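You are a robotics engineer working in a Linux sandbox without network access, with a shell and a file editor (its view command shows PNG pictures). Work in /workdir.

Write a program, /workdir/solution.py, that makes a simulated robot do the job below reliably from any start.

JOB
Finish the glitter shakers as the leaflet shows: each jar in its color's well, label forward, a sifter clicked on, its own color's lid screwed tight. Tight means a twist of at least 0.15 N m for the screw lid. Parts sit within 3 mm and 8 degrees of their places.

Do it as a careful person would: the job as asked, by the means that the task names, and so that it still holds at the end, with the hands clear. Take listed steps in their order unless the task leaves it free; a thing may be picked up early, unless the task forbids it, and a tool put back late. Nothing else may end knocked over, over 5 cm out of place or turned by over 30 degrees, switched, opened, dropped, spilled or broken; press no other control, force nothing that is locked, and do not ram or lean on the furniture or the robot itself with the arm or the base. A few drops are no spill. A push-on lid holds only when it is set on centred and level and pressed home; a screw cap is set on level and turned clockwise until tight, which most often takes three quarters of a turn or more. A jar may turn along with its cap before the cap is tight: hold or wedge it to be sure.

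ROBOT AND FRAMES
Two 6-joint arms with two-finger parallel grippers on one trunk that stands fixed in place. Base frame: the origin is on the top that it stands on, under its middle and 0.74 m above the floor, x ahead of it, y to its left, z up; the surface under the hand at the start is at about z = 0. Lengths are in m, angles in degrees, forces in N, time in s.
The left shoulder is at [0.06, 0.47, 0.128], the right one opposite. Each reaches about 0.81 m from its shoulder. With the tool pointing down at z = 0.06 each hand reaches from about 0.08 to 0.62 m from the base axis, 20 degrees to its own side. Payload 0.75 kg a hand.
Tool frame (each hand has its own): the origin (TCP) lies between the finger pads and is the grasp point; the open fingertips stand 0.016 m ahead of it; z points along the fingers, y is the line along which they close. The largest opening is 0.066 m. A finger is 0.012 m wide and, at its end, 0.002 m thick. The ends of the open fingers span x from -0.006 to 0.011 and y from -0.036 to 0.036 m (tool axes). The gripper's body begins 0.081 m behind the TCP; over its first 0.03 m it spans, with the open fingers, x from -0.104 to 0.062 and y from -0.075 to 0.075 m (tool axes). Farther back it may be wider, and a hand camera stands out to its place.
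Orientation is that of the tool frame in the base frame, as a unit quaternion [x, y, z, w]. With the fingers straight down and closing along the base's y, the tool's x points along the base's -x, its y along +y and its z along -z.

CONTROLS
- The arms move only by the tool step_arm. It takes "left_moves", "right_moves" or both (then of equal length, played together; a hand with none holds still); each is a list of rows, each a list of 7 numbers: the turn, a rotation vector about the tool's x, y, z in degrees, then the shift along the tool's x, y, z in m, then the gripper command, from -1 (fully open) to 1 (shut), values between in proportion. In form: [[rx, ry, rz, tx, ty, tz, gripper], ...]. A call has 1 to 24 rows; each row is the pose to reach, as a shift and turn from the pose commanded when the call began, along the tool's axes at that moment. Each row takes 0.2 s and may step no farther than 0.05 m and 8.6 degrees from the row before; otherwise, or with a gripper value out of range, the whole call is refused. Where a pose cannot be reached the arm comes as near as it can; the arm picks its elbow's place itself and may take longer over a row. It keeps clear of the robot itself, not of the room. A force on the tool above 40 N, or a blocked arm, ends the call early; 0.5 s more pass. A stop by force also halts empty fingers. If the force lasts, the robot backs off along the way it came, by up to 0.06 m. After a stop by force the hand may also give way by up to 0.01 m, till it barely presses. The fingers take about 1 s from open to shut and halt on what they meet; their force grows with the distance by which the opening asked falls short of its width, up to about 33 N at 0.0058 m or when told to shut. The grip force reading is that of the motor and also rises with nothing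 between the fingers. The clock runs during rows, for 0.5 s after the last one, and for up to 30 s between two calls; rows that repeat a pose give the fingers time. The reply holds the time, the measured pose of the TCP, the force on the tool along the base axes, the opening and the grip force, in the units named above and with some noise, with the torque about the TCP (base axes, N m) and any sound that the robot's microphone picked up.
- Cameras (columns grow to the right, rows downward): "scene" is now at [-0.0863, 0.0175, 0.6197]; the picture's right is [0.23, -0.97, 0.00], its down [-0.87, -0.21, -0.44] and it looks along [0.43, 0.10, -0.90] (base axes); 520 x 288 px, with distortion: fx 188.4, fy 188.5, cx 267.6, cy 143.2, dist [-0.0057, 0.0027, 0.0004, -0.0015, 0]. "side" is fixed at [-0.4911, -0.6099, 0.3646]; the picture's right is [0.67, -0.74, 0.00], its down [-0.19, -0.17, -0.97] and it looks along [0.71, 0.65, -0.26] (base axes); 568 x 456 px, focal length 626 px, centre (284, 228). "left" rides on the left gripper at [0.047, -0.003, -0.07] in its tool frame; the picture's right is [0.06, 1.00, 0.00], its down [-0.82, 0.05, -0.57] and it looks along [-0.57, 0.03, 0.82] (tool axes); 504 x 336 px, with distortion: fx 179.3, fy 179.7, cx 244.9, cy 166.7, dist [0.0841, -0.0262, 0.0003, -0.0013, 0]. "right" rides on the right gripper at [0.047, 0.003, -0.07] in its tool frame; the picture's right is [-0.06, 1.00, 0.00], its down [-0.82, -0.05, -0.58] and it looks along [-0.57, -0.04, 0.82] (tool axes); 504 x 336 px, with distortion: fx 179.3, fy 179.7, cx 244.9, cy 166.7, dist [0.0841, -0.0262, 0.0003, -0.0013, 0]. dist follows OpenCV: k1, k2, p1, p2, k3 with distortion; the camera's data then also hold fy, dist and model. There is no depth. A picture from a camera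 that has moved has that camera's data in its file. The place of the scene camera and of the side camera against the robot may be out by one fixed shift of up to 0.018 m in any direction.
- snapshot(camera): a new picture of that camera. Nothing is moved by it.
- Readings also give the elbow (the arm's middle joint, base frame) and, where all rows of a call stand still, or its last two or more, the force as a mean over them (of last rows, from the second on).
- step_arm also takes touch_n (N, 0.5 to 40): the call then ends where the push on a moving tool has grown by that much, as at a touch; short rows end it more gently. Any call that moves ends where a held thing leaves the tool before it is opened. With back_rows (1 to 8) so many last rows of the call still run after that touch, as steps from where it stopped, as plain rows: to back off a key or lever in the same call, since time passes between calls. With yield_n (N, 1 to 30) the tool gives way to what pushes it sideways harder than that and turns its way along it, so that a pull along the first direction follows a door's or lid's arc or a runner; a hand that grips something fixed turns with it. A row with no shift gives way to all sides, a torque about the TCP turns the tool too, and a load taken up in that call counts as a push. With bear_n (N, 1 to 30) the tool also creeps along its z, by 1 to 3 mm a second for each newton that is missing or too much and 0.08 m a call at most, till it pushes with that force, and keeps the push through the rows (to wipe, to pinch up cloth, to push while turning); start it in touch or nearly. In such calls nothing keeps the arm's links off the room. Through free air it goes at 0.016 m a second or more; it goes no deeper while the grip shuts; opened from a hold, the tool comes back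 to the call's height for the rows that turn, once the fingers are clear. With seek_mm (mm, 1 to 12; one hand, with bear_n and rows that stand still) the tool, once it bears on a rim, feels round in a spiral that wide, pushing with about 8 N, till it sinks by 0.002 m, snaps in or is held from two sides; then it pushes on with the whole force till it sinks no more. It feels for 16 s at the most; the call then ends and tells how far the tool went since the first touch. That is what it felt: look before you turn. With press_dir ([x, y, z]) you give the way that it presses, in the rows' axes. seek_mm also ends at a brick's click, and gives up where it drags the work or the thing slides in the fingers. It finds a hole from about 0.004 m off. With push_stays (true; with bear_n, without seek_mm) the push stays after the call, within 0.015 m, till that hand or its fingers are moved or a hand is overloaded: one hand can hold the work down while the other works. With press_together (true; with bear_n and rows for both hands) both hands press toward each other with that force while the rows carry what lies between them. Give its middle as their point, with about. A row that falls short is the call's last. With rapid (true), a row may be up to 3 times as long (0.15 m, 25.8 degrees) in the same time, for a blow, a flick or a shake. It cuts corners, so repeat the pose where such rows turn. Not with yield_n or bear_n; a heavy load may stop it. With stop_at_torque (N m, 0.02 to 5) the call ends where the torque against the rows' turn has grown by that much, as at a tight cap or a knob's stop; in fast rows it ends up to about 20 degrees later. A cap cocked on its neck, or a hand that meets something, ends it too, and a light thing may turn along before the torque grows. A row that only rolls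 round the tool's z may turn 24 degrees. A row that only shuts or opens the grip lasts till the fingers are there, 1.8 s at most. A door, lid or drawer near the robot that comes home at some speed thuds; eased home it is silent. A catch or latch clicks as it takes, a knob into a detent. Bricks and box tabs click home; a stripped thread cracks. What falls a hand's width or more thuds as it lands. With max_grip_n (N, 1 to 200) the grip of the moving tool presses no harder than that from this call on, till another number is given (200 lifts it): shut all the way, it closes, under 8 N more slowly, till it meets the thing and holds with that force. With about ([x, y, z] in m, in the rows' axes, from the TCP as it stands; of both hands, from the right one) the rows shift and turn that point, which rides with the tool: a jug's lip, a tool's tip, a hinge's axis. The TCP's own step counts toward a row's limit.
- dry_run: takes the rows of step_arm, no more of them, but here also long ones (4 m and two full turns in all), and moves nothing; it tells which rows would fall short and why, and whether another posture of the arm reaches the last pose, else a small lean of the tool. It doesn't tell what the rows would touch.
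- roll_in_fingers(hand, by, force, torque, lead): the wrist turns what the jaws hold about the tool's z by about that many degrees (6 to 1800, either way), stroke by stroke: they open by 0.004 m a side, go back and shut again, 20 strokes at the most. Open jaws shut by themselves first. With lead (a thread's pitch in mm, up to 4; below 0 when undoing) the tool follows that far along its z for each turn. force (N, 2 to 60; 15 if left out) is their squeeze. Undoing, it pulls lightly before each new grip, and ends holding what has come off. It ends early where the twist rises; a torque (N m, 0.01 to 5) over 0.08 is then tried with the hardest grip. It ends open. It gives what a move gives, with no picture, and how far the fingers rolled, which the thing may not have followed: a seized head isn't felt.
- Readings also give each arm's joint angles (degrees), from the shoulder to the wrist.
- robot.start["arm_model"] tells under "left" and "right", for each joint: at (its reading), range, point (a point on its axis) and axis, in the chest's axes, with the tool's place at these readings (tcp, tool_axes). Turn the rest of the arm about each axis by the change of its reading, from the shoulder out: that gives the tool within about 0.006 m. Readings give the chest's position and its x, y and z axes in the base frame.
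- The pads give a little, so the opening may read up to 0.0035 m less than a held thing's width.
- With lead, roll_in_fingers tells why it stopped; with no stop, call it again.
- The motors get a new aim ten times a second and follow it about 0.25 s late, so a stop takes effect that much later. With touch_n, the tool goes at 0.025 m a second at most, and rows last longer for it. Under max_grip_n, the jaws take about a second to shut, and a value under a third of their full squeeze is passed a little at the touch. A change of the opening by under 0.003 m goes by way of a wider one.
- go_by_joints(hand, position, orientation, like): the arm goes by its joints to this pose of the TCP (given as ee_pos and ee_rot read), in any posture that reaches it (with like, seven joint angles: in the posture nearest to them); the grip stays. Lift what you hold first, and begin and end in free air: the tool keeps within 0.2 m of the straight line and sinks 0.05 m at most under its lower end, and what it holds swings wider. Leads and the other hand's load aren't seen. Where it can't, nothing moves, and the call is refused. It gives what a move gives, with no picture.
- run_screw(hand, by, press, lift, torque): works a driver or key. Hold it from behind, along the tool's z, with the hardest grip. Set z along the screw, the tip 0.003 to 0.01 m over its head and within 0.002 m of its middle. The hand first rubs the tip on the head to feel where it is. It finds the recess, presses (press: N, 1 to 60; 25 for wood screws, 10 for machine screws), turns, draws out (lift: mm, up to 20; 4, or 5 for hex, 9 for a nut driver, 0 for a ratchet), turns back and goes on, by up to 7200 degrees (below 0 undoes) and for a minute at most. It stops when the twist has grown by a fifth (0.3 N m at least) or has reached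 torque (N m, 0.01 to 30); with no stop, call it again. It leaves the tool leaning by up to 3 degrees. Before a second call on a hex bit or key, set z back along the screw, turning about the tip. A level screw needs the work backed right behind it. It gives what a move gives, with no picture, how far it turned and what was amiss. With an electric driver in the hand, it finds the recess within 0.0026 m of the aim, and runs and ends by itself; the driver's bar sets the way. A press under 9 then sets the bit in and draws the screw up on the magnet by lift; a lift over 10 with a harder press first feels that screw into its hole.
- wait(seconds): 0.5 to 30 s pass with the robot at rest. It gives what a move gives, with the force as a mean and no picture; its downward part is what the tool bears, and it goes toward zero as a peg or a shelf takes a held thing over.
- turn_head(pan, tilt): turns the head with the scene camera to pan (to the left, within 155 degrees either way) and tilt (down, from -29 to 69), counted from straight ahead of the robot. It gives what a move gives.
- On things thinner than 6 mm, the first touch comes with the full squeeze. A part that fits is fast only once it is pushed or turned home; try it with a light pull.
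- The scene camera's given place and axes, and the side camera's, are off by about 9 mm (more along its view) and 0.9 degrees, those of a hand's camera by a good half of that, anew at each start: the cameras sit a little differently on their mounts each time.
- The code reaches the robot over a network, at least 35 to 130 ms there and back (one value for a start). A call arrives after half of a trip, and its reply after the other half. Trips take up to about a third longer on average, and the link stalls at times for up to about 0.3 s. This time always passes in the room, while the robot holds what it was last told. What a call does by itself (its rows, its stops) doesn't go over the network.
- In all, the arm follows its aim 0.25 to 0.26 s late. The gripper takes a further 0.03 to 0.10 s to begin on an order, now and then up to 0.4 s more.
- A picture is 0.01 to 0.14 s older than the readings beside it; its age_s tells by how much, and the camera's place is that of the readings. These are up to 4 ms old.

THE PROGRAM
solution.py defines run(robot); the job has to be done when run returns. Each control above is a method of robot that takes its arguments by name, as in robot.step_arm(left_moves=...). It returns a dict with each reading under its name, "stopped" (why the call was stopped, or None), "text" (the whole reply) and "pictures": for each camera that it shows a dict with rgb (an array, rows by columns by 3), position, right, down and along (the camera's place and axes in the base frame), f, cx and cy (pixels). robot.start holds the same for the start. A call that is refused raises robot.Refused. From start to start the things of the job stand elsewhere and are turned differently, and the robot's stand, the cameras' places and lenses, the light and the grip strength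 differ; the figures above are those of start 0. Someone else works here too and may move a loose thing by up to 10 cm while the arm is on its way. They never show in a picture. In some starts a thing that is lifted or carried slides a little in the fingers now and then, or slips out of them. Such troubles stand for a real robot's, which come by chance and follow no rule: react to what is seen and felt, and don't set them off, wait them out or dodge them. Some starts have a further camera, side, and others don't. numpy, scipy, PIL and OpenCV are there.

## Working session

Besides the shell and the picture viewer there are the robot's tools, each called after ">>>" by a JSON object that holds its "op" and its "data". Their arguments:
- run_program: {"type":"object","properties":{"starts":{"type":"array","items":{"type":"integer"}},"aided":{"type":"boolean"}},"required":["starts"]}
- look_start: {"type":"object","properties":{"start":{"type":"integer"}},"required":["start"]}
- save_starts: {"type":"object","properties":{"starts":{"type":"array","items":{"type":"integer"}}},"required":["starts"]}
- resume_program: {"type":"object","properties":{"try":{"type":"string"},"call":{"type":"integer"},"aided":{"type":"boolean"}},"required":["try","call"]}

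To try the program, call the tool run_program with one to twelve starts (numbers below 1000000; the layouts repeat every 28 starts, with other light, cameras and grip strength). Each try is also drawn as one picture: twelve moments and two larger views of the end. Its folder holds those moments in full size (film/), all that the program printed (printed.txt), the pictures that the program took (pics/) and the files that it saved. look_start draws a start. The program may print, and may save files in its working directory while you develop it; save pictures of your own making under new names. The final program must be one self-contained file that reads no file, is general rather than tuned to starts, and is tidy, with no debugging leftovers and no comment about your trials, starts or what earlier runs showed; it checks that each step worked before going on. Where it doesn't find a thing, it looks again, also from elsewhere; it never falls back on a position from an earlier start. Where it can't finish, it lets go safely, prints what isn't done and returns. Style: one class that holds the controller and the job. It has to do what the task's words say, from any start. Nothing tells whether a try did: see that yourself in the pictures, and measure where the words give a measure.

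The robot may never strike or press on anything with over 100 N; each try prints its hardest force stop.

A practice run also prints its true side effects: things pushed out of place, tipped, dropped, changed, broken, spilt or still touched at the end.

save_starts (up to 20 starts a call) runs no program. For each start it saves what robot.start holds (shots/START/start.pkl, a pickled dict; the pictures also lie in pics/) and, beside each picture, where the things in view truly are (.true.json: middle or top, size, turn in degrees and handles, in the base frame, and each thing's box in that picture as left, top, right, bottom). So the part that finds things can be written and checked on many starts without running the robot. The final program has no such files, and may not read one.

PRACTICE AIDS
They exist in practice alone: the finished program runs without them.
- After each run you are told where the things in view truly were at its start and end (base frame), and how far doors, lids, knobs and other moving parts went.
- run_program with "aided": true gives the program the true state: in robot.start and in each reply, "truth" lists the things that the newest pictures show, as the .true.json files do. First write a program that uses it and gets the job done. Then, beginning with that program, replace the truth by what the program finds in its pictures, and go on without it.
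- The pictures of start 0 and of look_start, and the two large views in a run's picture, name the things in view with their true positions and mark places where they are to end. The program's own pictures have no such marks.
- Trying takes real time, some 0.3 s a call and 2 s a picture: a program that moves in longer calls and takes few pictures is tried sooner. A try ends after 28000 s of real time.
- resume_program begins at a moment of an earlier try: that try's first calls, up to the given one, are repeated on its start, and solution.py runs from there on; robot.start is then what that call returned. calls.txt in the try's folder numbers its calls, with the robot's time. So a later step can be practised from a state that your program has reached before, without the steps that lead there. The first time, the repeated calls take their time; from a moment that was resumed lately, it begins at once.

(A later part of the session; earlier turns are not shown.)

```bash
cd /workdir && cat parts/p3_find.py parts/p4_core.py
```

```text
# ---------------------------------------------------------------------------------------------
# Finding things. A picture is laid flat on a level grid, where outlines keep their size.


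def level_grid(low, high, step):
    x, y = np.meshgrid(np.arange(low[0], high[0], step), np.arange(low[1], high[1], step), indexing="ij")
    return np.stack([x, y, np.zeros_like(x)], -1)


def laid_flat(view, points, screens=()):
    """The directions of the picture's edges at a level grid of points, and which of these it shows."""
    pixels = project(view, points)
    image = sample(view.smooth, pixels)
    seen = in_picture(view, pixels).astype(np.uint8)
    coarse = ~hidden(view.place, points[2::4, 2::4], screens)
    seen &= cv2.resize(coarse.astype(np.uint8), seen.shape[::-1], interpolation=cv2.INTER_NEAREST)
    return edge_directions(image) * seen[..., None], seen.astype(np.float32)


def level_match(grain, seen, edges, yaw, step):
    """For a level outline centred on each cell: how well the edges follow it, and what share of it shows."""
    points, along = edges[:, :3] @ turn(2, yaw).T, edges[:, 3:] @ turn(2, yaw).T
    half = int(norm(points[:, :2]).max() / step) + 1
    cells = tuple((np.round(points[:, :2] / step).astype(int) + half).T)
    kernel = np.zeros((2 * half + 1, 2 * half + 1, 3), np.float32)
    np.add.at(kernel, cells, np.c_[doubled(along[:, :2] * [1, -1]), np.ones(len(edges))] / len(edges))
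    sums = [cv2.filter2D(layer, -1, kernel[..., k], borderType=cv2.BORDER_CONSTANT)
            for k, layer in enumerate((grain[..., 0], grain[..., 1], seen))]
    return sums[0] + sums[1], sums[2]


def find_level(view, thing, yaws, middle, reach, taken=(), step=0.004):
    """The place within reach of a middle, and the yaw, at which the caddy or a tray fits best, and how well."""
    edges = outline(thing, None) if thing.kind == "caddy" else rectangle(*thing.half, TRAY_RIM / 2, 0.006)
    border = reach + norm(thing.half)
    grid = level_grid(middle - border, middle + border, step)
    grain, seen = laid_flat(view, grid + UP * edges[0, 2])
    grain = cv2.GaussianBlur(grain, (0, 0), 0.8)
    allowed = (np.abs(grid[..., :2] - middle) <= reach).all(-1) & (distance_to(taken, grid) > 0.03)
    merit = np.array([level_match(grain, seen, edges, yaw, step)[0] * allowed for yaw in yaws])
    best = np.unravel_index(merit.argmax(), merit.shape)
    return grid[best[1:]], yaws[best[0]], merit[best]


def plan_of(kind, tip):
    """A part's outline from straight above, round its middle, and the yaws at which that differs."""
    if tip != ON_SIDE:
        return ring(RADIUS[kind], HEIGHT[kind], 72), np.zeros(1)
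    if kind == "jar":
        middle = (JAR_SHOULDER - HEIGHT[kind]) / 2
        return rectangle(JAR_SHOULDER / 2, JAR_HALF, 1.6 * JAR_HALF, 0.002, middle), np.arange(0, 360, 15) * DEG
    return rectangle(HEIGHT[kind] / 2, RADIUS[kind], 1.4 * RADIUS[kind], 0.002), np.arange(0, 360, 20) * DEG


def likely_places(views, grid, kind, tip, screens, count):
    """The cells of a grid over which the views together best show such a part, each with a yaw."""
    edges, yaws = plan_of(kind, tip)
    step, tops = grid[1, 0, 0] - grid[0, 0, 0], grid + UP * (edges[0, 2] + TRAY_FLOOR / 2)
    total, weights = np.zeros((2, len(yaws)) + grid.shape[:2], np.float32)
    for view in views:
        sharp = sharpness(view, tops)
        if sharp.any():
            window = tuple(slice(max(cells.min() - 4, 0), cells.max() + 5) for cells in np.nonzero(sharp))
            grain, seen = laid_flat(view, tops[window], screens)
            for k, yaw in enumerate(yaws):
                match, share = level_match(grain, seen, edges, yaw, step)
                weight = sharp[window] * (share > 0.5)
                total[k][window] += weight * cv2.dilate(match, np.ones((3, 3)))
                weights[k][window] += weight * share
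    merits = total / (weights + 0.15)
    merit, found = cv2.GaussianBlur(merits.max(0), (0, 0), 1), []
    while len(found) < count and merit.max() > 0.25:
        best = np.unravel_index(merit.argmax(), merit.shape)
        found.append((grid[best], yaws[merits[:, best[0], best[1]].argmax()]))
        merit[norm(grid - grid[best]) < 0.016] = 0
    return found


def sharpness(view, points):
    """How much a view counts at these points of the table: 1 from close above, 0 from far or aslant."""
    away = norm(points - view.place)
    size = away / view.focal[0] * np.sqrt(away / np.maximum(view.place[2] - points[..., 2], 0.01))
    return np.clip(0.002 / size, 0, 1) ** 3 * (size < (0.0035 if view.name in HANDS else 0.006))


def find_leaflet(view):
    """The place and yaw of the leaflet, which stands behind the work and faces the robot."""
    edges = outline(Record(kind="leaflet"), None)[::2]
    places = level_grid([0.44, -0.2], [0.74, 0.22], 0.008).reshape(-1, 3)
    yaws = np.arange(-105, -74, 3) * DEG
    merit = np.array([agreement(view, edges, places, turn(2, yaw), 1.5) for yaw in yaws])
    best = np.unravel_index(merit.argmax(), merit.shape)
    return places[best[1]], yaws[best[0]]


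def find_wall(view, screens):
    """The wall at which the table ends, as a solid that stands a little proud of it."""
    edges = line([0, TABLE[0, 1], 0], [0, TABLE[1, 1], 0], 0.01)
    places, yaws = np.outer(np.arange(0.58, 0.82, 0.002), [1, 0, 0]), np.arange(-3, 3.1, 0.5) * DEG
    edges = edges[~hidden(view.place, edges[:, :3] + places.mean(0), screens)]
    merit = np.array([agreement(view, edges, places, turn(2, yaw), 0) for yaw in yaws])
    best = np.unravel_index(merit.argmax(), merit.shape)
    return solid(places[best[1]] + [0.1, 0, 0.4], turn(2, yaws[best[0]]), [0.108, 1, 0.4])


def find_heaps(view, known):
    """Cylinders that cover the large coloured things, such as cloth, which are none of the known ones."""
    step = 0.005
    grid = level_grid(*TABLE, step) + UP * 0.025
    pixels = project(view, grid)
    coloured = norm(tint(sample(view.smooth, pixels)) - view.cast) > 0.25
    coloured &= in_picture(view, pixels) & ~hidden(view.place, grid, known) & (grid[..., 0] > 0)
    depth = step * cv2.distanceTransform(cv2.medianBlur(coloured.astype(np.uint8), 5), cv2.DIST_L2, 5)
    count, blobs = cv2.connectedComponents((depth > 0.015).astype(np.uint8))
    depth *= np.isin(blobs, [k for k in range(1, count) if depth[blobs == k].max() > 0.045])
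    heaps = []
    while len(heaps) < 12 and depth.max() > 0:
        best = np.unravel_index(depth.argmax(), depth.shape)
        heaps.append(cylinder(grid[best] * [1, 1, 0], depth[best] + 0.01, min(0.025 + depth[best], 0.075)))
        depth[norm(grid - grid[best]) < depth[best]] = 0
    return heaps


# ---------------------------------------------------------------------------------------------


class Trouble(Exception):
    """A step didn't work out; spot tells where a new look may help."""

    def __init__(self, reason, spot=None):
        super().__init__(reason)
        self.spot = spot


class Refusal(Trouble):
    """The robot turned a call down, and nothing moved."""


class ShakerJob:
    """The controller of the two arms and the job that they do."""

    def __init__(self, robot):
        self.robot = robot
        self.state = robot.start
        self.sounds = ""
        self.errors = np.zeros(40)
        self.marks, self.sightings, self.things, self.heaps, self.misses = [], [], [], [], []
        self.caddy = None
        self.working = None
        self.errand = None
        self.tries = Counter()
        self.searches = 0
        self.leeway = 0.0
        self.arms = {}
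        for hand in HANDS:
            place, axes = self.read_pose(hand)
            camera = make_view(hand, robot.start["pictures"][hand])
            self.arms[hand] = Record(
                mount=(axes.T @ (camera.place - place), axes.T @ camera.axes), aim=None, way=np.zeros(6),
                trim=np.zeros((2, 6)), grip=-1.0, load=None, hold=None, pressed=False, balked=False, fingers_known=False)

    # -- What the robot reads, and what that means in truth ------------------------------------

    def call(self, control, **arguments):
        try:
            reply = getattr(self.robot, control)(**arguments)
        except self.robot.Refused as refusal:
            raise Refusal(f"{control} was refused: {refusal}") from refusal
        if "left_ee_pos" in reply:
            self.state = reply
            self.sounds += "".join(row for row in reply["text"].splitlines() if row.startswith("heard"))
        return reply

    def read_pose(self, hand):
        return np.array(self.state[hand + "_ee_pos"]), Rotation.from_quat(self.state[hand + "_ee_rot"]).as_matrix()

    def read_joints(self, hand):
        place, axes = self.read_pose(hand)
        return inverse(place - SHOULDER[hand], axes)

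    def gap(self, hand):
        return self.state[hand + "_finger_gap"]

    def true_arm(self, hand, joints):
        """As forward, but in the base frame and with the arm's errors allowed for."""
        errors = self.errors[ERRORS_OF[hand]]
        place, axes, points, lines = forward(joints + joint_errors(joints, errors))
        base = SHOULDER[hand] + errors[8:11]
        return place + base, axes, points + base, lines

    def pose(self, hand):
        return self.true_arm(hand, self.read_joints(hand))[:2]

    def load_pose(self, hand):
        (place, axes), hold = self.pose(hand), self.arms[hand].hold
        return place + axes @ hold[0], axes @ hold[1]

    def joints_for(self, hand, place, axes):
        """What the joints read when the tool truly has that pose."""
        errors = self.errors[ERRORS_OF[hand]]
        joints = inverse(place - SHOULDER[hand] - errors[8:11], axes)
        return joints - joint_errors(joints, errors)

    def camera_on(self, hand, place, axes):
        errors, mount = self.errors[ERRORS_OF[hand]], self.arms[hand].mount
        return place + apply(axes, mount[0] + errors[11:14]), axes @ rotation(errors[14:17]) @ mount[1]

    def camera_of(self, name, reading):
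        """A camera's true pose, and how it shifts and turns with each of its errors."""
        if name == "scene":
            errors = self.errors[ERRORS_OF[name]]
            place, axes = reading
            return place + axes @ errors[:3], axes @ rotation(errors[3:]), np.kron(np.eye(2), axes)
        tool_place, tool, points, lines = self.true_arm(name, reading)
        place, axes = self.camera_on(name, tool_place, tool)
        joints = np.vstack([np.cross(lines, place - points).T, lines.T])
        return place, axes, np.c_[joints, joints[:, 1:3] * levers(reading), np.eye(6)[:, :3], np.kron(np.eye(2), tool)]

    # -- The model of the table ----------------------------------------------------------------

    def add_thing(self, kind, place, yaw, tip=UPRIGHT, half=None):
        thing = Record(kind=kind, colour=None, half=half, seat=None, home=False, label=np.zeros(4), inspected=False,
                       spoilt=[], missed=0, turned=0.0, caught=False)
        self.things.append(thing)
        self.set_place(thing, place, yaw, tip)
        return thing

    def set_place(self, thing, place, yaw, tip=UPRIGHT, doubt=0.02):
        """A thing rests somewhere anew: earlier sightings of it go on serving the calibration only."""
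        thing.place, thing.yaw, thing.tip = np.array(place, float), yaw, tip
        thing.mark = len(self.marks)
        level, spin = (0.001, 2.5 * DEG) if thing.kind in KINDS else (0.0002, 0.15 * DEG)
        self.marks.append(Record(guess=np.r_[place, yaw], value=np.r_[place, yaw], tip=tip, spin=spin,
                                 doubt=np.array([doubt, doubt, level, 10 * doubt])))

    def loosen(self, thing, doubt):
        """A thing may have shifted on its level by about that much."""
        self.set_place(thing, [*thing.place[:2], self.marks[thing.mark].guess[2]], thing.yaw, thing.tip, doubt)

    def forget(self, part):
        self.things = [thing for thing in self.things if thing is not part]

    def of_kind(self, *kinds):
        return [thing for thing in self.things if thing.kind in kinds]

    def resting_things(self, but=()):
        left_out = [*but, *(arm.load for arm in self.arms.values())]
        return [thing for thing in self.things if not any(thing is other for other in left_out)]

    def loose_parts(self):
        return [thing for thing in self.resting_things() if thing.kind in KINDS and thing.seat is None]

    def obstacles(self, but=()):
        return [body for thing in self.resting_things(but) for body in solids_of(thing)] + self.heaps + robot_solids()

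    def floor_under(self, part):
        """The point under a part's middle on which it rests: of the table, a tray, the caddy's top or a well."""
        spot = middle_of(part) * [1, 1, 0]
        under = [thing.kind for thing in self.of_kind("tray", "caddy") if distance_to([footprint(thing)], spot) < 0]
        if "caddy" in under:
            return spot + UP * (WELL_FLOOR if part.place[2] < 0.018 else CADDY[2])
        return spot + UP * (TRAY_FLOOR if under else 0)

    def seated(self, kind, index):
        return next((thing for thing in self.of_kind(kind) if thing.seat == index), None)

    def seat_of(self, kind, index):
        """Where a part's foot is when it is home in or over that well."""
        return self.caddy.place + axes_of(self.caddy) @ well_offset(index) + UP * (WELL_FLOOR + SEAT_HEIGHT[kind])

    # -- Sightings and calibration -------------------------------------------------------------

    def picture(self, name):
        if name in HANDS:
            self.come_to_rest(name)
        view = make_view(name, self.call("snapshot", camera=name)["pictures"][name])
        view.reading = view.place, view.axes
        if name in HANDS:
            view.reading, view.gap = self.read_joints(name), self.gap(name)
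        view.screens = [body for hand in HANDS for body in self.arm_solids(hand, hand != name)]
        self.aim_views([view])
        return view

    def aim_views(self, views):
        """Give views their cameras' poses as they are now known."""
        for view in views:
            view.place, view.axes, _ = self.camera_of(view.name, view.reading)
            if view.name in HANDS:
                view.tool = self.true_arm(view.name, view.reading)[:2]
                mask_fingers(view, view.tool, view.gap, 3 if self.arms[view.name].fingers_known else 14)

    def arm_solids(self, hand, whole):
        """What a hand carries, and the whole arm too if asked."""
        place, axes, points, _ = self.true_arm(hand, self.read_joints(hand))
        bodies = [rod(points[1], points[2], 0.045), rod(points[2], points[4], 0.04),
                  solid(place + axes @ [-0.02, 0, -0.16], axes, [0.085, 0.075, 0.08]),
                  solid(place + axes @ [0, 0, -0.032], axes, [0.022, 0.068, 0.05])] if whole else []
        load = self.arms[hand].load
        return bodies + (part_solids(load.kind, *self.load_pose(hand), 0.001) if load else [])

    def screens(self, view, but=()):
        """What may hide a thing in that view."""
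        return self.obstacles([*but, *self.of_kind("tray")]) + view.screens

    def visible_outline(self, view, thing, but=()):
        """The part of a thing's outline that this view should show, and what share of it that is."""
        axes = axes_of(thing)
        edges = outline(thing, (view.place - thing.place) @ axes)
        points, pixels, _ = drawn(view, edges, thing.place, axes)
        seen = in_picture(view, pixels)
        if seen.any():
            seen &= ~hidden(view.place, points + UP * 0.0005, self.screens(view, [thing, *but]))
        return edges[seen], seen.mean()

    def fit(self, view, thing, reach):
        """A thing's outline fitted within reach of where it is expected, if enough of it is in view."""
        edges, share = self.visible_outline(view, thing)
        if share < (0.4 if thing.kind in KINDS else 0.12) or len(edges) < 14:
            return None
        axes = axes_of(thing)
        tilt = (0.2 if thing.kind in KINDS else 1) * DEG
        return fit_outline(view, edges, best_place(view, edges, thing.place, axes, reach), axes,
                           [0.005, 0.005, 0.0015, tilt, tilt, 6 * DEG])

    def sight(self, view, thing, reach=0.004):
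        fit = self.fit(view, thing, reach)
        if fit and fit.share > 0.6:
            self.keep_sighting(view, thing.mark, fit)

    def sight_all(self, views, things, reach=0.004):
        for view in views:
            for thing in things:
                if view.name == "scene" or sharpness(view, thing.place + UP * 0.02):
                    self.sight(view, thing, reach)
        self.adjust()
        self.aim_views(views)

    def keep_sighting(self, view, mark, fit):
        """Store a fit in its camera's frame, as rows of a least squares problem."""
        values, vectors = np.linalg.eigh(fit.weights + 1e-6 * np.eye(6))
        root = np.sqrt(np.maximum(values, 1e-6))
        rows, aims = (vectors * root).T, vectors.T @ fit.pull / root
        spin = 0.15 * DEG if mark is None else self.marks[mark].spin
        slack = np.r_[[0.0002 + 0.002 * norm(fit.place - view.place)] * 3, 0.15 * DEG, 0.15 * DEG, spin]
        soften = np.linalg.inv(np.linalg.cholesky(np.eye(6) + (rows * slack**2) @ rows.T))
        self.sightings.append(Record(
            name=view.name, reading=view.reading, mark=mark, place=(fit.place - view.place) @ view.axes,
            axes=view.axes.T @ fit.axes, rows=soften @ rows @ np.kron(np.eye(2), view.axes), aims=soften @ aims))

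    def adjust(self, rounds=2):
        """Find the robot's errors and the things' places that agree best with all sightings."""
        doubt = np.concatenate([ARM_DOUBT, ARM_DOUBT, SCENE_DOUBT] + [mark.doubt for mark in self.marks])
        for _ in range(rounds):
            off = np.concatenate([self.errors] + [mark.value - mark.guess for mark in self.marks])
            matrix, pull = np.diag(1 / doubt**2), -off / doubt**2
            cameras = {}
            for seen in self.sightings:
                if id(seen.reading) not in cameras:
                    cameras[id(seen.reading)] = self.camera_of(seen.name, seen.reading)
                columns, slopes, miss = self.sighting_terms(seen, *cameras[id(seen.reading)])
                weight = 1 / (1 + miss @ miss / 25)
                matrix[np.ix_(columns, columns)] += weight * slopes.T @ slopes
                pull[columns] -= weight * slopes.T @ miss
            step = np.linalg.solve(matrix, pull)
            self.errors += step[:40]
            for mark, change in zip(self.marks, step[40:].reshape(-1, 4)):
                mark.value += change
        for thing in self.things:
            value = self.marks[thing.mark].value
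            thing.place, thing.yaw = value[:3].copy(), value[3]

    def sighting_terms(self, seen, eye, camera, effects):
        """The unknowns that a sighting bears on, its slopes against them and its present misfit."""
        columns = np.arange(40)[ERRORS_OF[seen.name]]
        if seen.mark is None:
            place, axes = self.true_arm(seen.name, seen.reading)[:2]
            columns, effects, own = columns[11:], effects[:, 11:], np.zeros((6, 0))
        else:
            mark = self.marks[seen.mark]
            place, axes = mark.value[:3], upright(mark.value[3], mark.tip)
            columns, own = np.r_[columns, 40 + 4 * seen.mark + np.arange(4)], np.eye(6)[:, [0, 1, 2, 5]]
        slopes = np.c_[-np.vstack([effects[:3] + np.cross(effects[3:].T, place - eye).T, effects[3:]]), own]
        twist = cv2.Rodrigues(camera.T @ axes @ seen.axes.T)[0][:, 0]
        miss = seen.rows @ np.r_[(place - eye) @ camera - seen.place, twist] - seen.aims
        return columns, seen.rows @ np.kron(np.eye(2), camera.T) @ slopes, miss

    def sight_fingers(self, hand, views):
        """Tie a hand's camera to its fingertips: they stay dark while the background changes."""
        view = Record(**vars(views[-1]))
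        view.smooth = np.max([other.smooth for other in views], axis=0)
        view.smooth = np.minimum(view.smooth, np.percentile(view.smooth[:100], 10))
        view.clear = np.ones_like(view.clear)
        edges = finger_outline(view.gap)
        fit = fit_outline(view, edges, *view.tool, [0.005] * 3 + [0.7 * DEG] * 3, (16, 12, 8, 5, 3, 2, 1.5, 1.5))
        if fit.share > 0.8:
            self.keep_sighting(view, None, fit)
            self.arms[hand].fingers_known = True

    # -- Driving the arms ----------------------------------------------------------------------

    def lag(self, hand, joints, way):
        """How far a joint's aim has to lead it when it last moved that way: sag and friction."""
        shoulder, elbow = levers(joints)
        sag = np.array([0, -0.05 - 1.25 * shoulder, -0.45 * elbow, 0, 0, 0])
        friction = np.array([0.16, 0.28 + 0.65 * shoulder, 0.36, 0.12, 0.15, 0.15])
        back, forth = self.arms[hand].trim
        return (sag + friction * way) * DEG + back * (1 - way) / 2 + forth * (1 + way) / 2

    def lead(self, hand, joints, aim, wanted):
        """Where the joints will be and what to aim them at, on the way to the wanted angles."""
        arm = self.arms[hand]
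        turns_back = (wanted - joints) * arm.way < 0
        moves = np.abs(wanted - joints) > np.where(turns_back, [0.05, 0.12, 0.08, 0.12, 0.12, 0.4], 0.04) * DEG
        arm.way = np.where(moves, np.sign(wanted - joints), arm.way)
        return np.where(moves, wanted, joints), np.where(moves, wanted + self.lag(hand, wanted, arm.way), aim)

    def command(self, hand, aim, control, /, **arguments):
        """A call that leaves an arm with that aim, unless it is stopped; the load has to stay in hand."""
        arm = self.arms[hand]
        reply = self.call(control, **arguments)
        arm.aim = None if reply["stopped"] or "out of reach" in reply["text"] else aim
        if arm.load and self.gap(hand) < GRIPPED[arm.load.kind] / 2:
            raise Trouble(f"the {arm.load.kind} slipped out of the fingers")
        if reply["stopped"] and "stop_at_torque" not in arguments:
            raise Trouble(f"the {hand} arm was stopped: {reply['stopped']}")
        return reply

    def come_to_rest(self, hand):
        """An arm creeps on after a move, which would blur what its readings and pictures tell."""
        for _ in range(6):
            before = self.read_pose(hand)[0]
            self.command(hand, self.arms[hand].aim, "wait", seconds=0.5)
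            if norm(self.read_pose(hand)[0] - before) < 0.0004:
                break

    def send(self, hand, aim):
        """Give the joints a new aim nearby: directly, which is exact, or else by rows."""
        place, axes = forward(aim)[:2]
        try:
            self.command(hand, aim, "go_by_joints", hand=hand, position=(place + SHOULDER[hand]).tolist(),
                         orientation=Rotation.from_matrix(axes).as_quat().tolist(), like=self.state[hand + "_joint angles"])
        except Refusal:
            self.step_through(hand, [aim])

    def step_through(self, hand, goals):
        """Take the joints' aim through these goals, by rows no longer than they may be."""
        arm = self.arms[hand]
        aims = [self.read_joints(hand) if arm.aim is None else arm.aim]
        for goal in goals:
            (here, frame), (there, turned) = forward(aims[-1])[:2], forward(goal)[:2]
            parts = int(max(norm(there - here) / 0.047, norm(rotation_vector(frame.T @ turned)) / (8.1 * DEG))) + 1
            aims += list(np.linspace(aims[-1], goal, parts + 1)[1:])
        for first in range(0, len(aims) - 1, 24):
            if first and arm.aim is None:
                raise Trouble(f"the {hand} arm fell short on its way")
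            batch = np.array(aims[first:first + 25])
            places, frames = forward(batch)[:2]
            rows = np.c_[rotation_vector(frames[0].T @ frames) / DEG, (places - places[0]) @ frames[0], np.full(len(batch), arm.grip)]
            self.command(hand, batch[-1], "step_arm", **{hand + "_moves": rows[1:].tolist()})

    def relax(self, hand):
        """Aim an arm at where it is, so that it neither presses nor creeps."""
        joints = self.read_joints(hand)
        self.arms[hand].way = np.zeros(6)
        self.send(hand, joints + self.lag(hand, joints, 0))

    def reach(self, hand, place, axes, free=True):
        """A short, exact move. In free air, the joints' lag is learnt from it."""
        arm = self.arms[hand]
        if arm.aim is None:
            self.relax(hand)
        start = self.read_joints(hand)
        wanted, aim = self.lead(hand, start, arm.aim, self.joints_for(hand, place, axes))
        self.send(hand, aim)
        if free:
            self.come_to_rest(hand)
        miss = wanted - self.read_joints(hand)
        if free and np.abs(miss).max() < 1.2 * DEG:
            arm.trim += 0.7 * miss * (wanted != start) * (arm.way == np.array([[-1], [1]]))
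            arm.trim = np.clip(arm.trim, -0.6 * DEG, 0.6 * DEG)

    def settle(self, hand, place, axes, point=np.zeros(3), within=0.0006):
        """Nudge the tool until a point that rides with it is that close to its goal; height counts for less."""
        for _ in range(5):
            here, frame = self.pose(hand)
            if norm((place + axes @ point - here - frame @ point) * [1, 1, 0.4]) < within:
                break
            self.reach(hand, place, axes)

    def drive(self, hand, places, axes):
        """Take the tool through these poses, about one a row."""
        arm = self.arms[hand]
        if arm.aim is None:
            self.relax(hand)
        joints, aims = self.read_joints(hand), [arm.aim]
        for wanted in self.joints_for(hand, places, axes):
            joints, aim = self.lead(hand, joints, aims[-1], wanted)
            aims.append(aim)
        self.step_through(hand, aims[1:])

    def route(self, hand, start, goal, step):
        """Poses from one to another: round the shoulder, or joint by joint where that would pass a joint's end."""
        places, axes = swing(start, goal, SHOULDER[hand], step)
        if self.within_reach(hand, places, axes).all() or not self.within_reach(hand, *goal):
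            return places, axes
        first, last = self.joints_for(hand, *start), self.joints_for(hand, *goal)
        count = max(len(places), int(np.abs(last - first).max() / (7 * DEG)))
        return self.true_arm(hand, np.linspace(first, last, count + 1)[1:])[:2]

    def glide(self, hand, place, axes, step=0.035):
        self.drive(hand, *self.route(hand, self.pose(hand), (place, axes), step))

    def rise(self, hand, height):
        """Lift the hand straight up, as far as it reaches."""
        place, axes = self.pose(hand)
        self.glide(hand, *self.raised(hand, place, axes, place[2] + height), 0.015)

    def set_gap(self, hand, gap):
        arm = self.arms[hand]
        arm.grip = float(np.clip(1 - 2 * gap / OPEN, -1, 1))
        self.command(hand, arm.aim, "step_arm", **{hand + "_moves": [[0.0] * 6 + [arm.grip]]})
```

```bash
cd /workdir && cat parts/p5_survey.py parts/p6_plan.py
```

```text
    # -- Finding the things --------------------------------------------------------------------

    def survey(self):
        """Look the table over, calibrate the robot on the furniture, and find the parts."""
        for hand in HANDS:
            self.glide(hand, *station(hand, *PARKED, 0.25))
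        views = [self.find_furniture()]
        for hand in HANDS:
            sweep = self.sweep(hand, 0.22)
            self.calibrate(hand, sweep)
            views += sweep
        self.aim_views(views)
        self.face_caddy(views)
        self.set_place(self.of_kind("leaflet")[0], *find_leaflet(views[0]))
        self.sight_all(views, self.things, 0.008)
        self.heaps = [find_wall(views[0], self.screens(views[0]))]
        self.heaps += find_heaps(views[0], self.screens(views[0]) + [footprint(tray) for tray in self.of_kind("tray")])
        self.find_parts(views, TABLE, fallen=False)

    def overview(self, pan=0, tilt=62):
        self.use(None)
        self.call("turn_head", pan=pan, tilt=tilt)
        return self.picture("scene")

    def sweep(self, hand, height, aside=0):
        poses = [station(hand, inward + aside, *rest, height) for inward, *rest in SWEEP]
        return [self.view_from(hand, pose) for pose in poses if self.clearance(hand, *pose, OPEN) > 0.01]

    def view_from(self, hand, pose):
        self.travel(hand, *pose)
        return self.picture(hand)

    def find_furniture(self):
        """Find the caddy, the trays and the leaflet with the head's camera; gives the view that shows them."""
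        for pan, tilt in ((0, 62), (15, 55), (-15, 55), (0, 48)):
            view, self.things = self.overview(pan, tilt), []
            for kind, half in (("caddy", CADDY[:2]), ("tray", TRAYS[0]), ("tray", TRAYS[1])):
                place, yaw, merit = find_level(view, Record(kind=kind, half=half), np.arange(-180, 0, 3) * DEG,
                                               TABLE.mean(0), (TABLE[1] - TABLE[0]) / 2, map(footprint, self.things))
                if merit > 0.4:
                    self.add_thing(kind, place, yaw, half=half)
            if len(self.things) == 3:
                break
        if not self.of_kind("caddy"):
            raise Trouble("the caddy is nowhere to be seen")
        self.caddy = self.of_kind("caddy")[0]
        self.sight_all([view], self.things)
        self.add_thing("leaflet", *find_leaflet(view))
        return view

    def best_views(self, views, things):
        pairs = [(view, thing) for view in views for thing in things]
        return sorted(pairs, key=lambda pair: -self.visible_outline(*pair)[1] * sharpness(pair[0], pair[1].place))

    def fit_afar(self, view, thing, reach, turns):
        """As fit, for the caddy or a tray that may lie far from where it is expected."""
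        found = Record(**vars(thing))
        found.place, found.yaw, _ = find_level(view, thing, thing.yaw + turns * DEG, thing.place[:2], reach)
        edges, share = self.visible_outline(view, found, [thing, *self.of_kind(*KINDS)])
        if share < 0.3:
            return None
        fit = fit_outline(view, edges, found.place, axes_of(found), [0.01] * 3 + [3 * DEG] * 3, (8, 6, 4, 3, 2, 1.5, 1.5))
        return fit if fit.share > 0.7 else None

    def calibrate(self, hand, views):
        """Find an arm's errors from how the furniture and its own fingers lie in its views."""
        found = 0
        for view, thing in self.best_views(views, self.of_kind("caddy", "tray"))[:10]:
            self.aim_views([view])
            fit = self.fit_afar(view, thing, 0.03 if found else 0.07, np.arange(-12, 13, 2))
            if fit:
                self.keep_sighting(view, thing.mark, fit)
                self.adjust(4)
                found += 1
        self.aim_views(views)
        self.sight_fingers(hand, views)
        self.adjust()

    def side_tint(self, view, thing, axes, middle, half_width, half_height):
        """How much a view counts for a patch that faces along -y of these axes, and the patch's tint."""
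        x, z = np.meshgrid(np.linspace(-half_width, half_width, 11), np.linspace(-half_height, half_height, 7))
        points = thing.place + (middle + np.stack([x, 0 * x, z], -1).reshape(-1, 3)) @ axes.T
        ray, pixels = points.mean(0) - view.place, project(view, points)
        facing = ray @ axes[:, 1] / norm(ray)
        seen = in_picture(view, pixels) & (facing > 0.17)
        if seen.mean() > 0.7:
            seen &= ~hidden(view.place, points, self.screens(view, [thing]))
        if seen.mean() < 0.7:
            return 0, np.zeros(2)
        size = norm(ray) / view.focal[0] / np.sqrt(facing)
        return np.clip((0.0042 - size) / 0.0015, 0, 1), np.median(tint(sample(view.smooth, pixels[seen])), 0)

    def face_caddy(self, views):
        """Turn the caddy's frame so that its -y side is the one with stickers, which are bluer than wood."""
        evidence = 0
        for view in views:
            for sign, axes in ((1, axes_of(self.caddy)), (-1, turn(2, self.caddy.yaw + np.pi))):
                for index in (1, 2, 3):
                    middle = well_offset(index) + [0, -CADDY[1], CADDY[2] / 2]
                    weight, colour = self.side_tint(view, self.caddy, axes, middle, 0.012, 0.006)
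                    evidence += sign * weight * (0.25 - (colour - view.cast) @ [1, -1])
        if evidence < -0.3:
            self.set_place(self.caddy, self.caddy.place, self.caddy.yaw + np.pi)

    def print_contrast(self, view, jar, axes):
        """How much darker than the gaps between them the lines of a label are on a jar's -y side."""
        x, z = np.broadcast_arrays(np.linspace(-0.009, 0.009, 19), np.add.outer(PRINT_HEIGHTS, np.arange(-5, 6) / 2000)[..., None])
        points = jar.place + np.stack([x, 0 * x - JAR_HALF, z], -1) @ axes.T
        level = np.log(sample(view.smooth, project(view, points)).mean((2, 3)) + 12)
        darker = (level[:-2:2] + level[2::2]) / 2 - level[1::2]
        return np.minimum(darker[0], darker[1] + darker[2]).max()

    def read_label(self, view, jar):
        """Add what a view says on which side of a jar bears the label. On white, only print proves it."""
        way = np.array(LABEL_TINT[jar.colour])
        for side in range(4):
            axes = turn(2, jar.yaw + side * np.pi / 2)
            upper, label = self.side_tint(view, jar, axes, [0, -JAR_HALF, 0.05], 0.011, 0.007)
            lower, plain = self.side_tint(view, jar, axes, [0, -JAR_HALF, 0.0175], 0.011, 0.0065)
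            evidence = np.clip((label - plain) @ way / (way @ way) - 0.45, -0.45, 0.45)
            if jar.colour == "white":
                evidence = min(evidence, 20 * max(self.print_contrast(view, jar, axes) - 0.015, 0))
            jar.label[side] += min(upper, lower) * evidence

    def label_turn(self, jar):
        """How far round from a jar's -y side its label is, or None while that is in doubt."""
        second, best = np.sort(jar.label)[-2:]
        return jar.label.argmax() * np.pi / 2 if best - second > 0.35 and best > -0.2 else None

    def examine(self, views, part, but=()):
        """Move a part to where it fits the views best nearby, and note how well it fits and is seen."""
        weights = [sharpness(view, middle_of(part)) for view in views]
        views = [(view, weight) for view, weight in zip(views, weights) if weight > 0.3 * np.sort(weights)[-4:].mean()]
        coarse = np.arange(-10, 11, 10) if part.tip == ON_SIDE else np.arange(-45, 45, 9) if part.kind == "jar" else [0]
        for step, turns in ((0.002, coarse), (0.0007, [-4, 0, 4] if len(coarse) > 1 else [0])):
            shifts, fits = step * level_grid([-2, -2], [3, 3], 1).reshape(-1, 3), []
            for yaw in part.yaw + np.array(turns) * DEG:
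                trial = resting(part.kind, part.tip, self.floor_under(part), yaw)
                total, weights = np.zeros(len(shifts)), 0
                for view, weight in views:
                    edges, share = self.visible_outline(view, trial, but)
                    if share > 0.35:
                        total += weight * share * agreement(view, edges, trial.place + shifts, axes_of(trial), 0)
                        weights += weight * share
                fits.append((total.max() / (weights + 0.15), weights, trial.place + shifts[total.argmax()], yaw))
            merit, part.seen, part.place, part.yaw = max(fits, key=lambda fit: fit[0])
        doubts = sum(kind == part.kind and tip == part.tip and norm(place - part.place) < 0.015 for kind, tip, place in self.misses)
        part.merit = merit / LEAST_MERIT[part.kind][part.tip % 2] * 0.8**doubts
        return part

    def colour_costs(self, views, part):
        """How far a part's tint is from that of each colour."""
        middle = part.place + UP * HEIGHT[part.kind] if part.tip == UPRIGHT else middle_of(part)
        points = middle + level_grid([-0.009] * 2, [0.01] * 2, 0.003).reshape(-1, 3)
        total, weights = np.zeros(2), 1e-6
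        for view in views:
            pixels = project(view, points)
            if in_picture(view, pixels).all() and not hidden(view.place, points, self.screens(view, [part])).any():
                colours = sample(view.smooth, pixels)
                weight = sharpness(view, middle) * (0.1 if np.median(colours.max(1)) > 250 else 1)
                total, weights = total + weight * (np.median(tint(colours), 0) - view.cast), weights + weight
        return norm(total / weights - [TINT[colour] for colour in COLOURS]) ** 2

    def room_for(self, part):
        solids = self.obstacles(self.of_kind("tray"))
        return distance_to(solids, middle_of(part)) > (0.003 if part.tip == ON_SIDE else 0.012)

    def candidates(self, views, region, fallen):
        """The missing parts as they may be in a region: upright on the table or, if fallen, lying or on the caddy too."""
        grids, screens = [level_grid(*region, 0.002)], self.obstacles(self.of_kind("tray"))
        if fallen:
            half = np.abs(axes_of(self.caddy)[:2, :2]) @ CADDY[:2] + 0.05
            grids.append(level_grid(self.caddy.place[:2] - half, self.caddy.place[:2] + half, 0.002) + UP * CADDY[2])
        for kind in KINDS:
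            missing = 4 - len(self.of_kind(kind))
            for grid, tip in product(grids, (UPRIGHT, ON_SIDE) if fallen else (UPRIGHT,)) if missing else ():
                for spot, yaw in likely_places(views, grid, kind, tip, screens, 2 * missing + 3):
                    yield resting(kind, tip, spot, yaw)
        if fallen and len(self.of_kind("jar")) < 4:
            yield from (resting("jar", UPRIGHT, self.seat_of("jar", index), self.caddy.yaw) for index in range(4))

    def find_parts(self, views, region, fallen):
        """Add the missing parts that these views show in a region of the table."""
        trials = [self.examine(views, trial) for trial in self.candidates(views, region, fallen) if self.room_for(trial)]
        found = []
        for trial in sorted(trials, key=lambda trial: -trial.merit):
            if trial.merit > 1 and len(self.of_kind(trial.kind)) < 4 and self.room_for(trial):
                found.append(self.add_thing(trial.kind, trial.place, trial.yaw, trial.tip))
        self.sight_all(views, found)
        for kind in ("jar", "lid"):
            parts = [part for part in found if part.kind == kind]
            free = [k for k, colour in enumerate(COLOURS) if all(part.colour != colour for part in self.of_kind(kind))]
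            costs = np.array([self.colour_costs(views, part)[free] for part in parts]).reshape(len(parts), len(free))
            for row, column in zip(*linear_sum_assignment(costs)):
                parts[row].colour = COLOURS[free[column]]
        for jar in self.of_kind("jar"):
            if jar.tip == UPRIGHT and any(jar is part for part in found):
                for view in views:
                    self.read_label(view, jar)

    # -- Planning ------------------------------------------------------------------------------

    def within_reach(self, hand, places, axes):
        joints = self.joints_for(hand, places, axes)
        return ((joints > JOINT_LOW) & (joints < JOINT_HIGH)).all(-1)

    def clearance(self, hand, places, axes, gap, but=(), load=None):
        """The room left round the hand, its forearm and a load (kind, hold) at each pose; -1 if out of reach."""
        balls = own = hand_balls(gap)
        if load:
            carried, (place, frame) = part_balls(load[0]), load[1]
            balls = np.vstack([balls, np.c_[carried[:, :3] @ frame.T + place, carried[:, 3]]])
        points = places[..., None, :] + balls[:, :3] @ transposed(axes)
        room = (distance_to(near(self.obstacles(but), points, 0.07), points) - balls[:, 3]).min(-1)
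        bulk = balls[:, 2] < -0.04
        room = np.minimum(room, (points[..., bulk, 2] - balls[bulk, 3]).min(-1))
        place, tool, joints, _ = forward(self.joints_for(hand, places, axes))
        points = place[..., None, :] + own[:, :3] @ transposed(tool)
        guard = near([cylinder(-SHOULDER[hand] * UP, *BASE_GUARD)], points, 0.08)
        room = np.minimum(room, (distance_to(guard, points) - own[:, 3] - np.minimum(own[:, 3] / 2, 0.009)).min(-1) + self.leeway)
        forearm = SHOULDER[hand] + np.array([[0.2, 0.8], [0.4, 0.6], [0.6, 0.4]]) @ joints[..., [2, 4], :]
        room = np.minimum(room, distance_to(robot_solids()[:2], forearm).min(-1) - 0.04)
        return np.where(self.within_reach(hand, places, axes), np.minimum(room, 0.025), -1)

    def column(self, hand, places, axes, rises, gap, but, load=None):
        """The least room on the way straight up from each of these poses."""
        ways = places[..., None, :] + np.array(rises)[:, None] * UP
        return self.clearance(hand, ways, np.repeat(axes[..., None, :, :], len(rises), -3), gap, but, load).min(-1)

    def comfort(self, hand, places, axes):
        """A small bonus for poses with the wrist near its middle and the arm neither folded nor stretched."""
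        joints = self.joints_for(hand, places, axes)
        radius = norm((places - SHOULDER[hand])[..., :2])
        return (-0.001 * ((joints[..., [3, 5]] / np.pi) ** 2) @ [8, 1]
                - 0.02 * np.maximum(np.abs(radius - 0.36) - 0.14, 0))

    def raised(self, hand, place, axes, height, radius=1.0):
        """That pose, at least that high, and drawn in to a radius round the shoulder and into reach."""
        out = (place - SHOULDER[hand]) * [1, 1, 0]
        radii = np.maximum(min(norm(out), radius), 0.2 if height > place[2] + 0.08 else 0) - np.arange(70) * 0.004
        places = SHOULDER[hand] * [1, 1, 0] + out / norm(out) * radii[:, None] + UP * max(place[2], height)
        return places[np.argmax(self.within_reach(hand, places, axes))], axes

    def find_way(self, hand, start, goal):
        """Of a few ways over the things, the lowest that leaves room; by how much it falls short; its least room."""
        arm, best = self.arms[hand], None
        for radius in (1.0, 0.42, 0.3):
            for height in (0, 0.07, 0.1, 0.13, 0.16, 0.2, 0.24, 0.3):
                stops = [start, self.raised(hand, *start, height), self.raised(hand, *start, height, radius),
                         self.raised(hand, *goal, height, radius), self.raised(hand, *goal, height), goal]
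                legs = [self.route(hand, a, b, 0.012) for a, b in zip(stops, stops[1:])]
                places, axes = (np.vstack([start[k][None]] + [leg[k] for leg in legs]) for k in (0, 1))
                room = self.clearance(hand, places, axes, self.gap(hand), load=arm.load and (arm.load.kind, arm.hold))
                if arm.load:
                    middles = places + apply(axes, arm.hold[0] + arm.hold[1][:, 2] * HEIGHT[arm.load.kind] / 2)
                    room = np.minimum(room, middles[:, 2] - max(HEIGHT[arm.load.kind], WIDTH[arm.load.kind]) / 2 + 0.01)
                swept = np.cumsum(np.r_[0, norm(np.diff(places[:, :2], axis=0)) + 0.05 * norm(np.diff(axes[..., 0], axis=0))])
                needed = np.minimum(room[0] + 0.25 * swept, room[-1] + 0.25 * (swept[-1] - swept))
                lack = (np.minimum(needed - 0.002, 0.022) - room).max()
                if best is None or lack < best[1]:
                    best = stops, lack, room.min()
                if lack <= 0:
                    return best
        return best

    def travel(self, hand, place, axes):
        """Take the tool to a pose by a way that keeps it and its load clear of everything."""
        self.use(hand)
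        stops, lack, room = self.find_way(hand, self.pose(hand), (place, axes))
        if lack > 0.003 and room < 0.004:
            raise Trouble(f"the {hand} hand finds no clear way")
        places, frames = [], []
        for a, b in zip(stops, stops[1:]):
            if norm(a[0] - b[0]) + norm(a[1] - b[1]).max() > 1e-4:
                leg = self.route(hand, a, b, 0.035)
                places += [*leg[0], b[0]]
                frames += [*leg[1], b[1]]
        if places:
            self.drive(hand, np.array(places[:-1]), np.array(frames[:-1]))

    def use(self, hand):
        """Make a hand, or none, the working one; the other swings out to its own side."""
        if self.working not in (None, hand):
            self.travel(self.working, *station(self.working, *PARKED, 0.25))
        self.working = hand

    def grip_pose(self, grip, part):
        return tool_for(grip.hold, part.place, upright(part.yaw + grip.turn, part.tip))

    def grip_room(self, hand, part, places, axes, gap):
        """The room that the fingers have on their way down to a part and while they shut."""
        return np.minimum(self.column(hand, places, axes, [0, 0.01, 0.025, HOVER[part.kind]], gap, [part]),
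                          self.clearance(hand, places, axes, WIDTH[part.kind], [part]))

    def grips(self, hand, part, pitches):
        """The ways in which a hand can take a part, best first. Pitches count from the part's own axis."""
        count = 1 if part.tip == ON_SIDE else 4 if part.kind == "jar" else 24
        turns, found = np.arange(count) * 2 * np.pi / count, []
        spots = [(height, GRIP_DEPTH[part.kind]) for height in GRIP_HEIGHTS[part.kind]]
        spots += LYING_JAR_GRIPS if part.kind == "jar" and part.tip else []
        for pitch, (rank, (height, depth)) in product(pitches, enumerate(spots)):
            tool = downward(np.pi if part.tip and pitch < 0 else 0, pitch * DEG)
            level = height + 0.005 * abs(tool[0, 2])
            hold = hold_for(part.kind, tool, HEIGHT[part.kind] - level if part.tip == UPSIDE_DOWN else level, depth)
            places, axes = tool_for(hold, part.place, upright(part.yaw + turns, part.tip))
            if not self.within_reach(hand, places, axes).any():
                continue
            merit = self.comfort(hand, places, axes) - 0.0001 * abs(pitch) - 0.007 * min(rank, 1)
            for closing, spoilt in part.spoilt:
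                merit -= 0.008 * (axes[:, :, 1] @ closing) ** 8 * (1 if spoilt == height else 0.3)
            for spare in (0.018, 0.008):
                room = self.grip_room(hand, part, places, axes, WIDTH[part.kind] + spare)
                found += [Record(hand=hand, hold=hold, height=height, turn=turns[k], gap=WIDTH[part.kind] + spare, room=room[k],
                                 merit=merit[k] + min(room[k], 0.008) + 0.3 * spare) for k in np.flatnonzero(room > 0.0005)]
        return sorted(found, key=lambda grip: -grip.merit)

    def fitting(self, hand, part, hold, index, yaws):
        """The best of these yaws for a part so held to be put home at that well, and its merit (below 0 if none)."""
        places, axes = tool_for(hold, self.seat_of(part.kind, index), upright(yaws))
        stack = [part] + [thing for thing in self.things if thing.seat == index]
        rim = WELL_DEPTH if part.kind == "jar" else HEIGHT[part.kind] * 0.85
        room = self.column(hand, places, axes, [0, rim, rim + 0.008], WIDTH[part.kind] + 0.009, stack)
        strays = [body for other in self.loose_parts() if other is not part for body in solids_of(other)]
        if distance_to(strays, self.seat_of("jar", index) + UP * 0.045) < 0.024:
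            return yaws[0], -1
        ease = sum(self.within_reach(hand, places + shift, axes) for shift in (apply(axes, PEEK[part.kind]), UP * 0.05))
        merit = np.where(room > 0.001, 0.01 + 0.005 * ease + np.minimum(room, 0.012) + self.comfort(hand, places, axes), -1)
        return yaws[merit.argmax()], merit.max()

    def home_yaws(self, part, turn=0.0):
        """The yaws at which a part, its frame turned by that much, may be put home."""
        if part.kind != "jar":
            return np.arange(24) * np.pi / 12
        return np.array([self.caddy.yaw - (self.label_turn(part) or 0) + turn])

    def direct_grip(self, part, index):
        """The best grip with which one hand can both take a part and put it home, if there is one."""
        best = None
        for hand in HANDS:
            for grip in self.grips(hand, part, [0])[:8 if part.kind == "jar" else 1]:
                merit = self.fitting(hand, part, grip.hold, index, self.home_yaws(part, grip.turn))[1]
                grip.merit += merit
                if merit > 0 and (best is None or grip.merit > best.merit):
                    best = grip
        return best

    def stopover(self, hand, part, hold, index):
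        """The part as it could be set down on a free spot for a better grip, a quarter turn more upright if it can be."""
        tip = part.tip - 1 if part.tip and (upright(0, part.tip - 1) @ hold[1][2])[2] < -0.5 else part.tip
        plain = hold_for(part.kind, downward(0), GRIP_HEIGHTS[part.kind][0])
        yaws = self.caddy.yaw + np.arange(24) * np.pi / 12
        takers = [taker for taker in HANDS if self.fitting(taker, part, plain, index, yaws[::6])[1] > 0]
        spots = level_grid([0.06, -0.45], [0.5, 0.45], 0.015).reshape(-1, 3)
        free = distance_to(self.obstacles([part]) + [footprint(tray) for tray in self.of_kind("tray")], spots + UP * 0.005)
        strain = {name: np.maximum(np.abs(norm((spots - SHOULDER[name])[:, :2]) - 0.37) - 0.12, 0) for name in HANDS}
        merit = np.minimum(free, 0.1 if tip else 0.07) - 0.05 * norm(spots - part.place) - 0.5 * strain[hand]
        if part.tip == UPRIGHT and takers:
            merit -= 0.5 * np.min([strain[taker] for taker in takers], axis=0)
        for spot in spots[np.argsort(-np.where(free > 0.035, merit, -9))[:60]]:
            frames = upright(yaws, tip)
            feet = spot + UP * (WIDTH if tip == ON_SIDE else HEIGHT)[part.kind] / 2 - frames[..., 2] * HEIGHT[part.kind] / 2
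            places, axes = tool_for(hold, feet, frames)
            room = self.column(hand, places, axes, [0, 0.02, 0.05], WIDTH[part.kind] + 0.012, [part], (part.kind, hold))
            for best in np.argsort(-np.minimum(room, 0.015) - self.comfort(hand, places, axes))[:8 if tip else 1]:
                stood = Record(**{**vars(part), "place": feet[best], "yaw": yaws[best], "tip": tip, "spoilt": []})
                if room[best] > 0.003 and (part.tip and not tip or self.onward_grip(part, stood, index)):
                    return stood
        return None

    def onward_grip(self, part, stood, index):
        """A grip that takes a part on once it rests elsewhere: home if it stands, else more upright."""
        things, self.things = self.things, [stood if thing is part else thing for thing in self.things]
        if stood.tip == UPRIGHT:
            grip = self.direct_grip(stood, index)
        else:
            grip = next((grip for hand in HANDS for grip in self.grips(hand, stood, PITCHES[stood.tip][0]) if grip.room > 0.004), None)
        self.things = things
        return grip

    def drag_for(self, part):
        """A hand, its pose with the shut fingertips on top of a part, and a short shift toward the most room."""
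        balls, shifts = part_balls(part.kind), 0.035 * heading(np.arange(16) * np.pi / 8)
        points = balls[:, :3] @ axes_of(part).T + part.place
        room = (distance_to(self.obstacles([part]), points + shifts[:, None]) - balls[:, 3]).min(-1)
        shift = shifts[np.argmax(np.minimum(room, 0.04) - 0.1 * norm(part.place + shifts - [0.25, 0, 0]))]
        top = middle_of(part) + UP * (WIDTH if part.tip == ON_SIDE else HEIGHT)[part.kind] / 2
        axes = downward(*np.array(list(product(np.arange(24) * np.pi / 12, np.array([0, 20, -20]) * DEG))).T)
        places, options = top - axes @ [0.004, 0, TIP], []
        for hand in HANDS:
            room = np.min([self.column(hand, places + way, axes, [0, 0.04], 0, [part]) for way in (0, shift)], axis=0)
            merit = np.minimum(room, 0.01) + self.comfort(hand, places, axes) - 0.02 * axes[:, 2, 2]
            options += [(merit[k], hand, places[k], axes[k], shift) for k in np.flatnonzero(room > 0)]
        return max(options, key=lambda option: option[0])[1:] if options else None

    def stopover_grip(self, part, index):
        """The best grip with which a part can be taken to a stopover, if there is one."""
        for pitches in PITCHES[part.tip]:
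            grips = [grip for hand in HANDS for grip in self.grips(hand, part, pitches)[:4]]
            for grip in sorted(grips, key=lambda grip: -grip.merit):
                if self.stopover(grip.hand, part, grip.hold, index):
                    return grip
        return None
```

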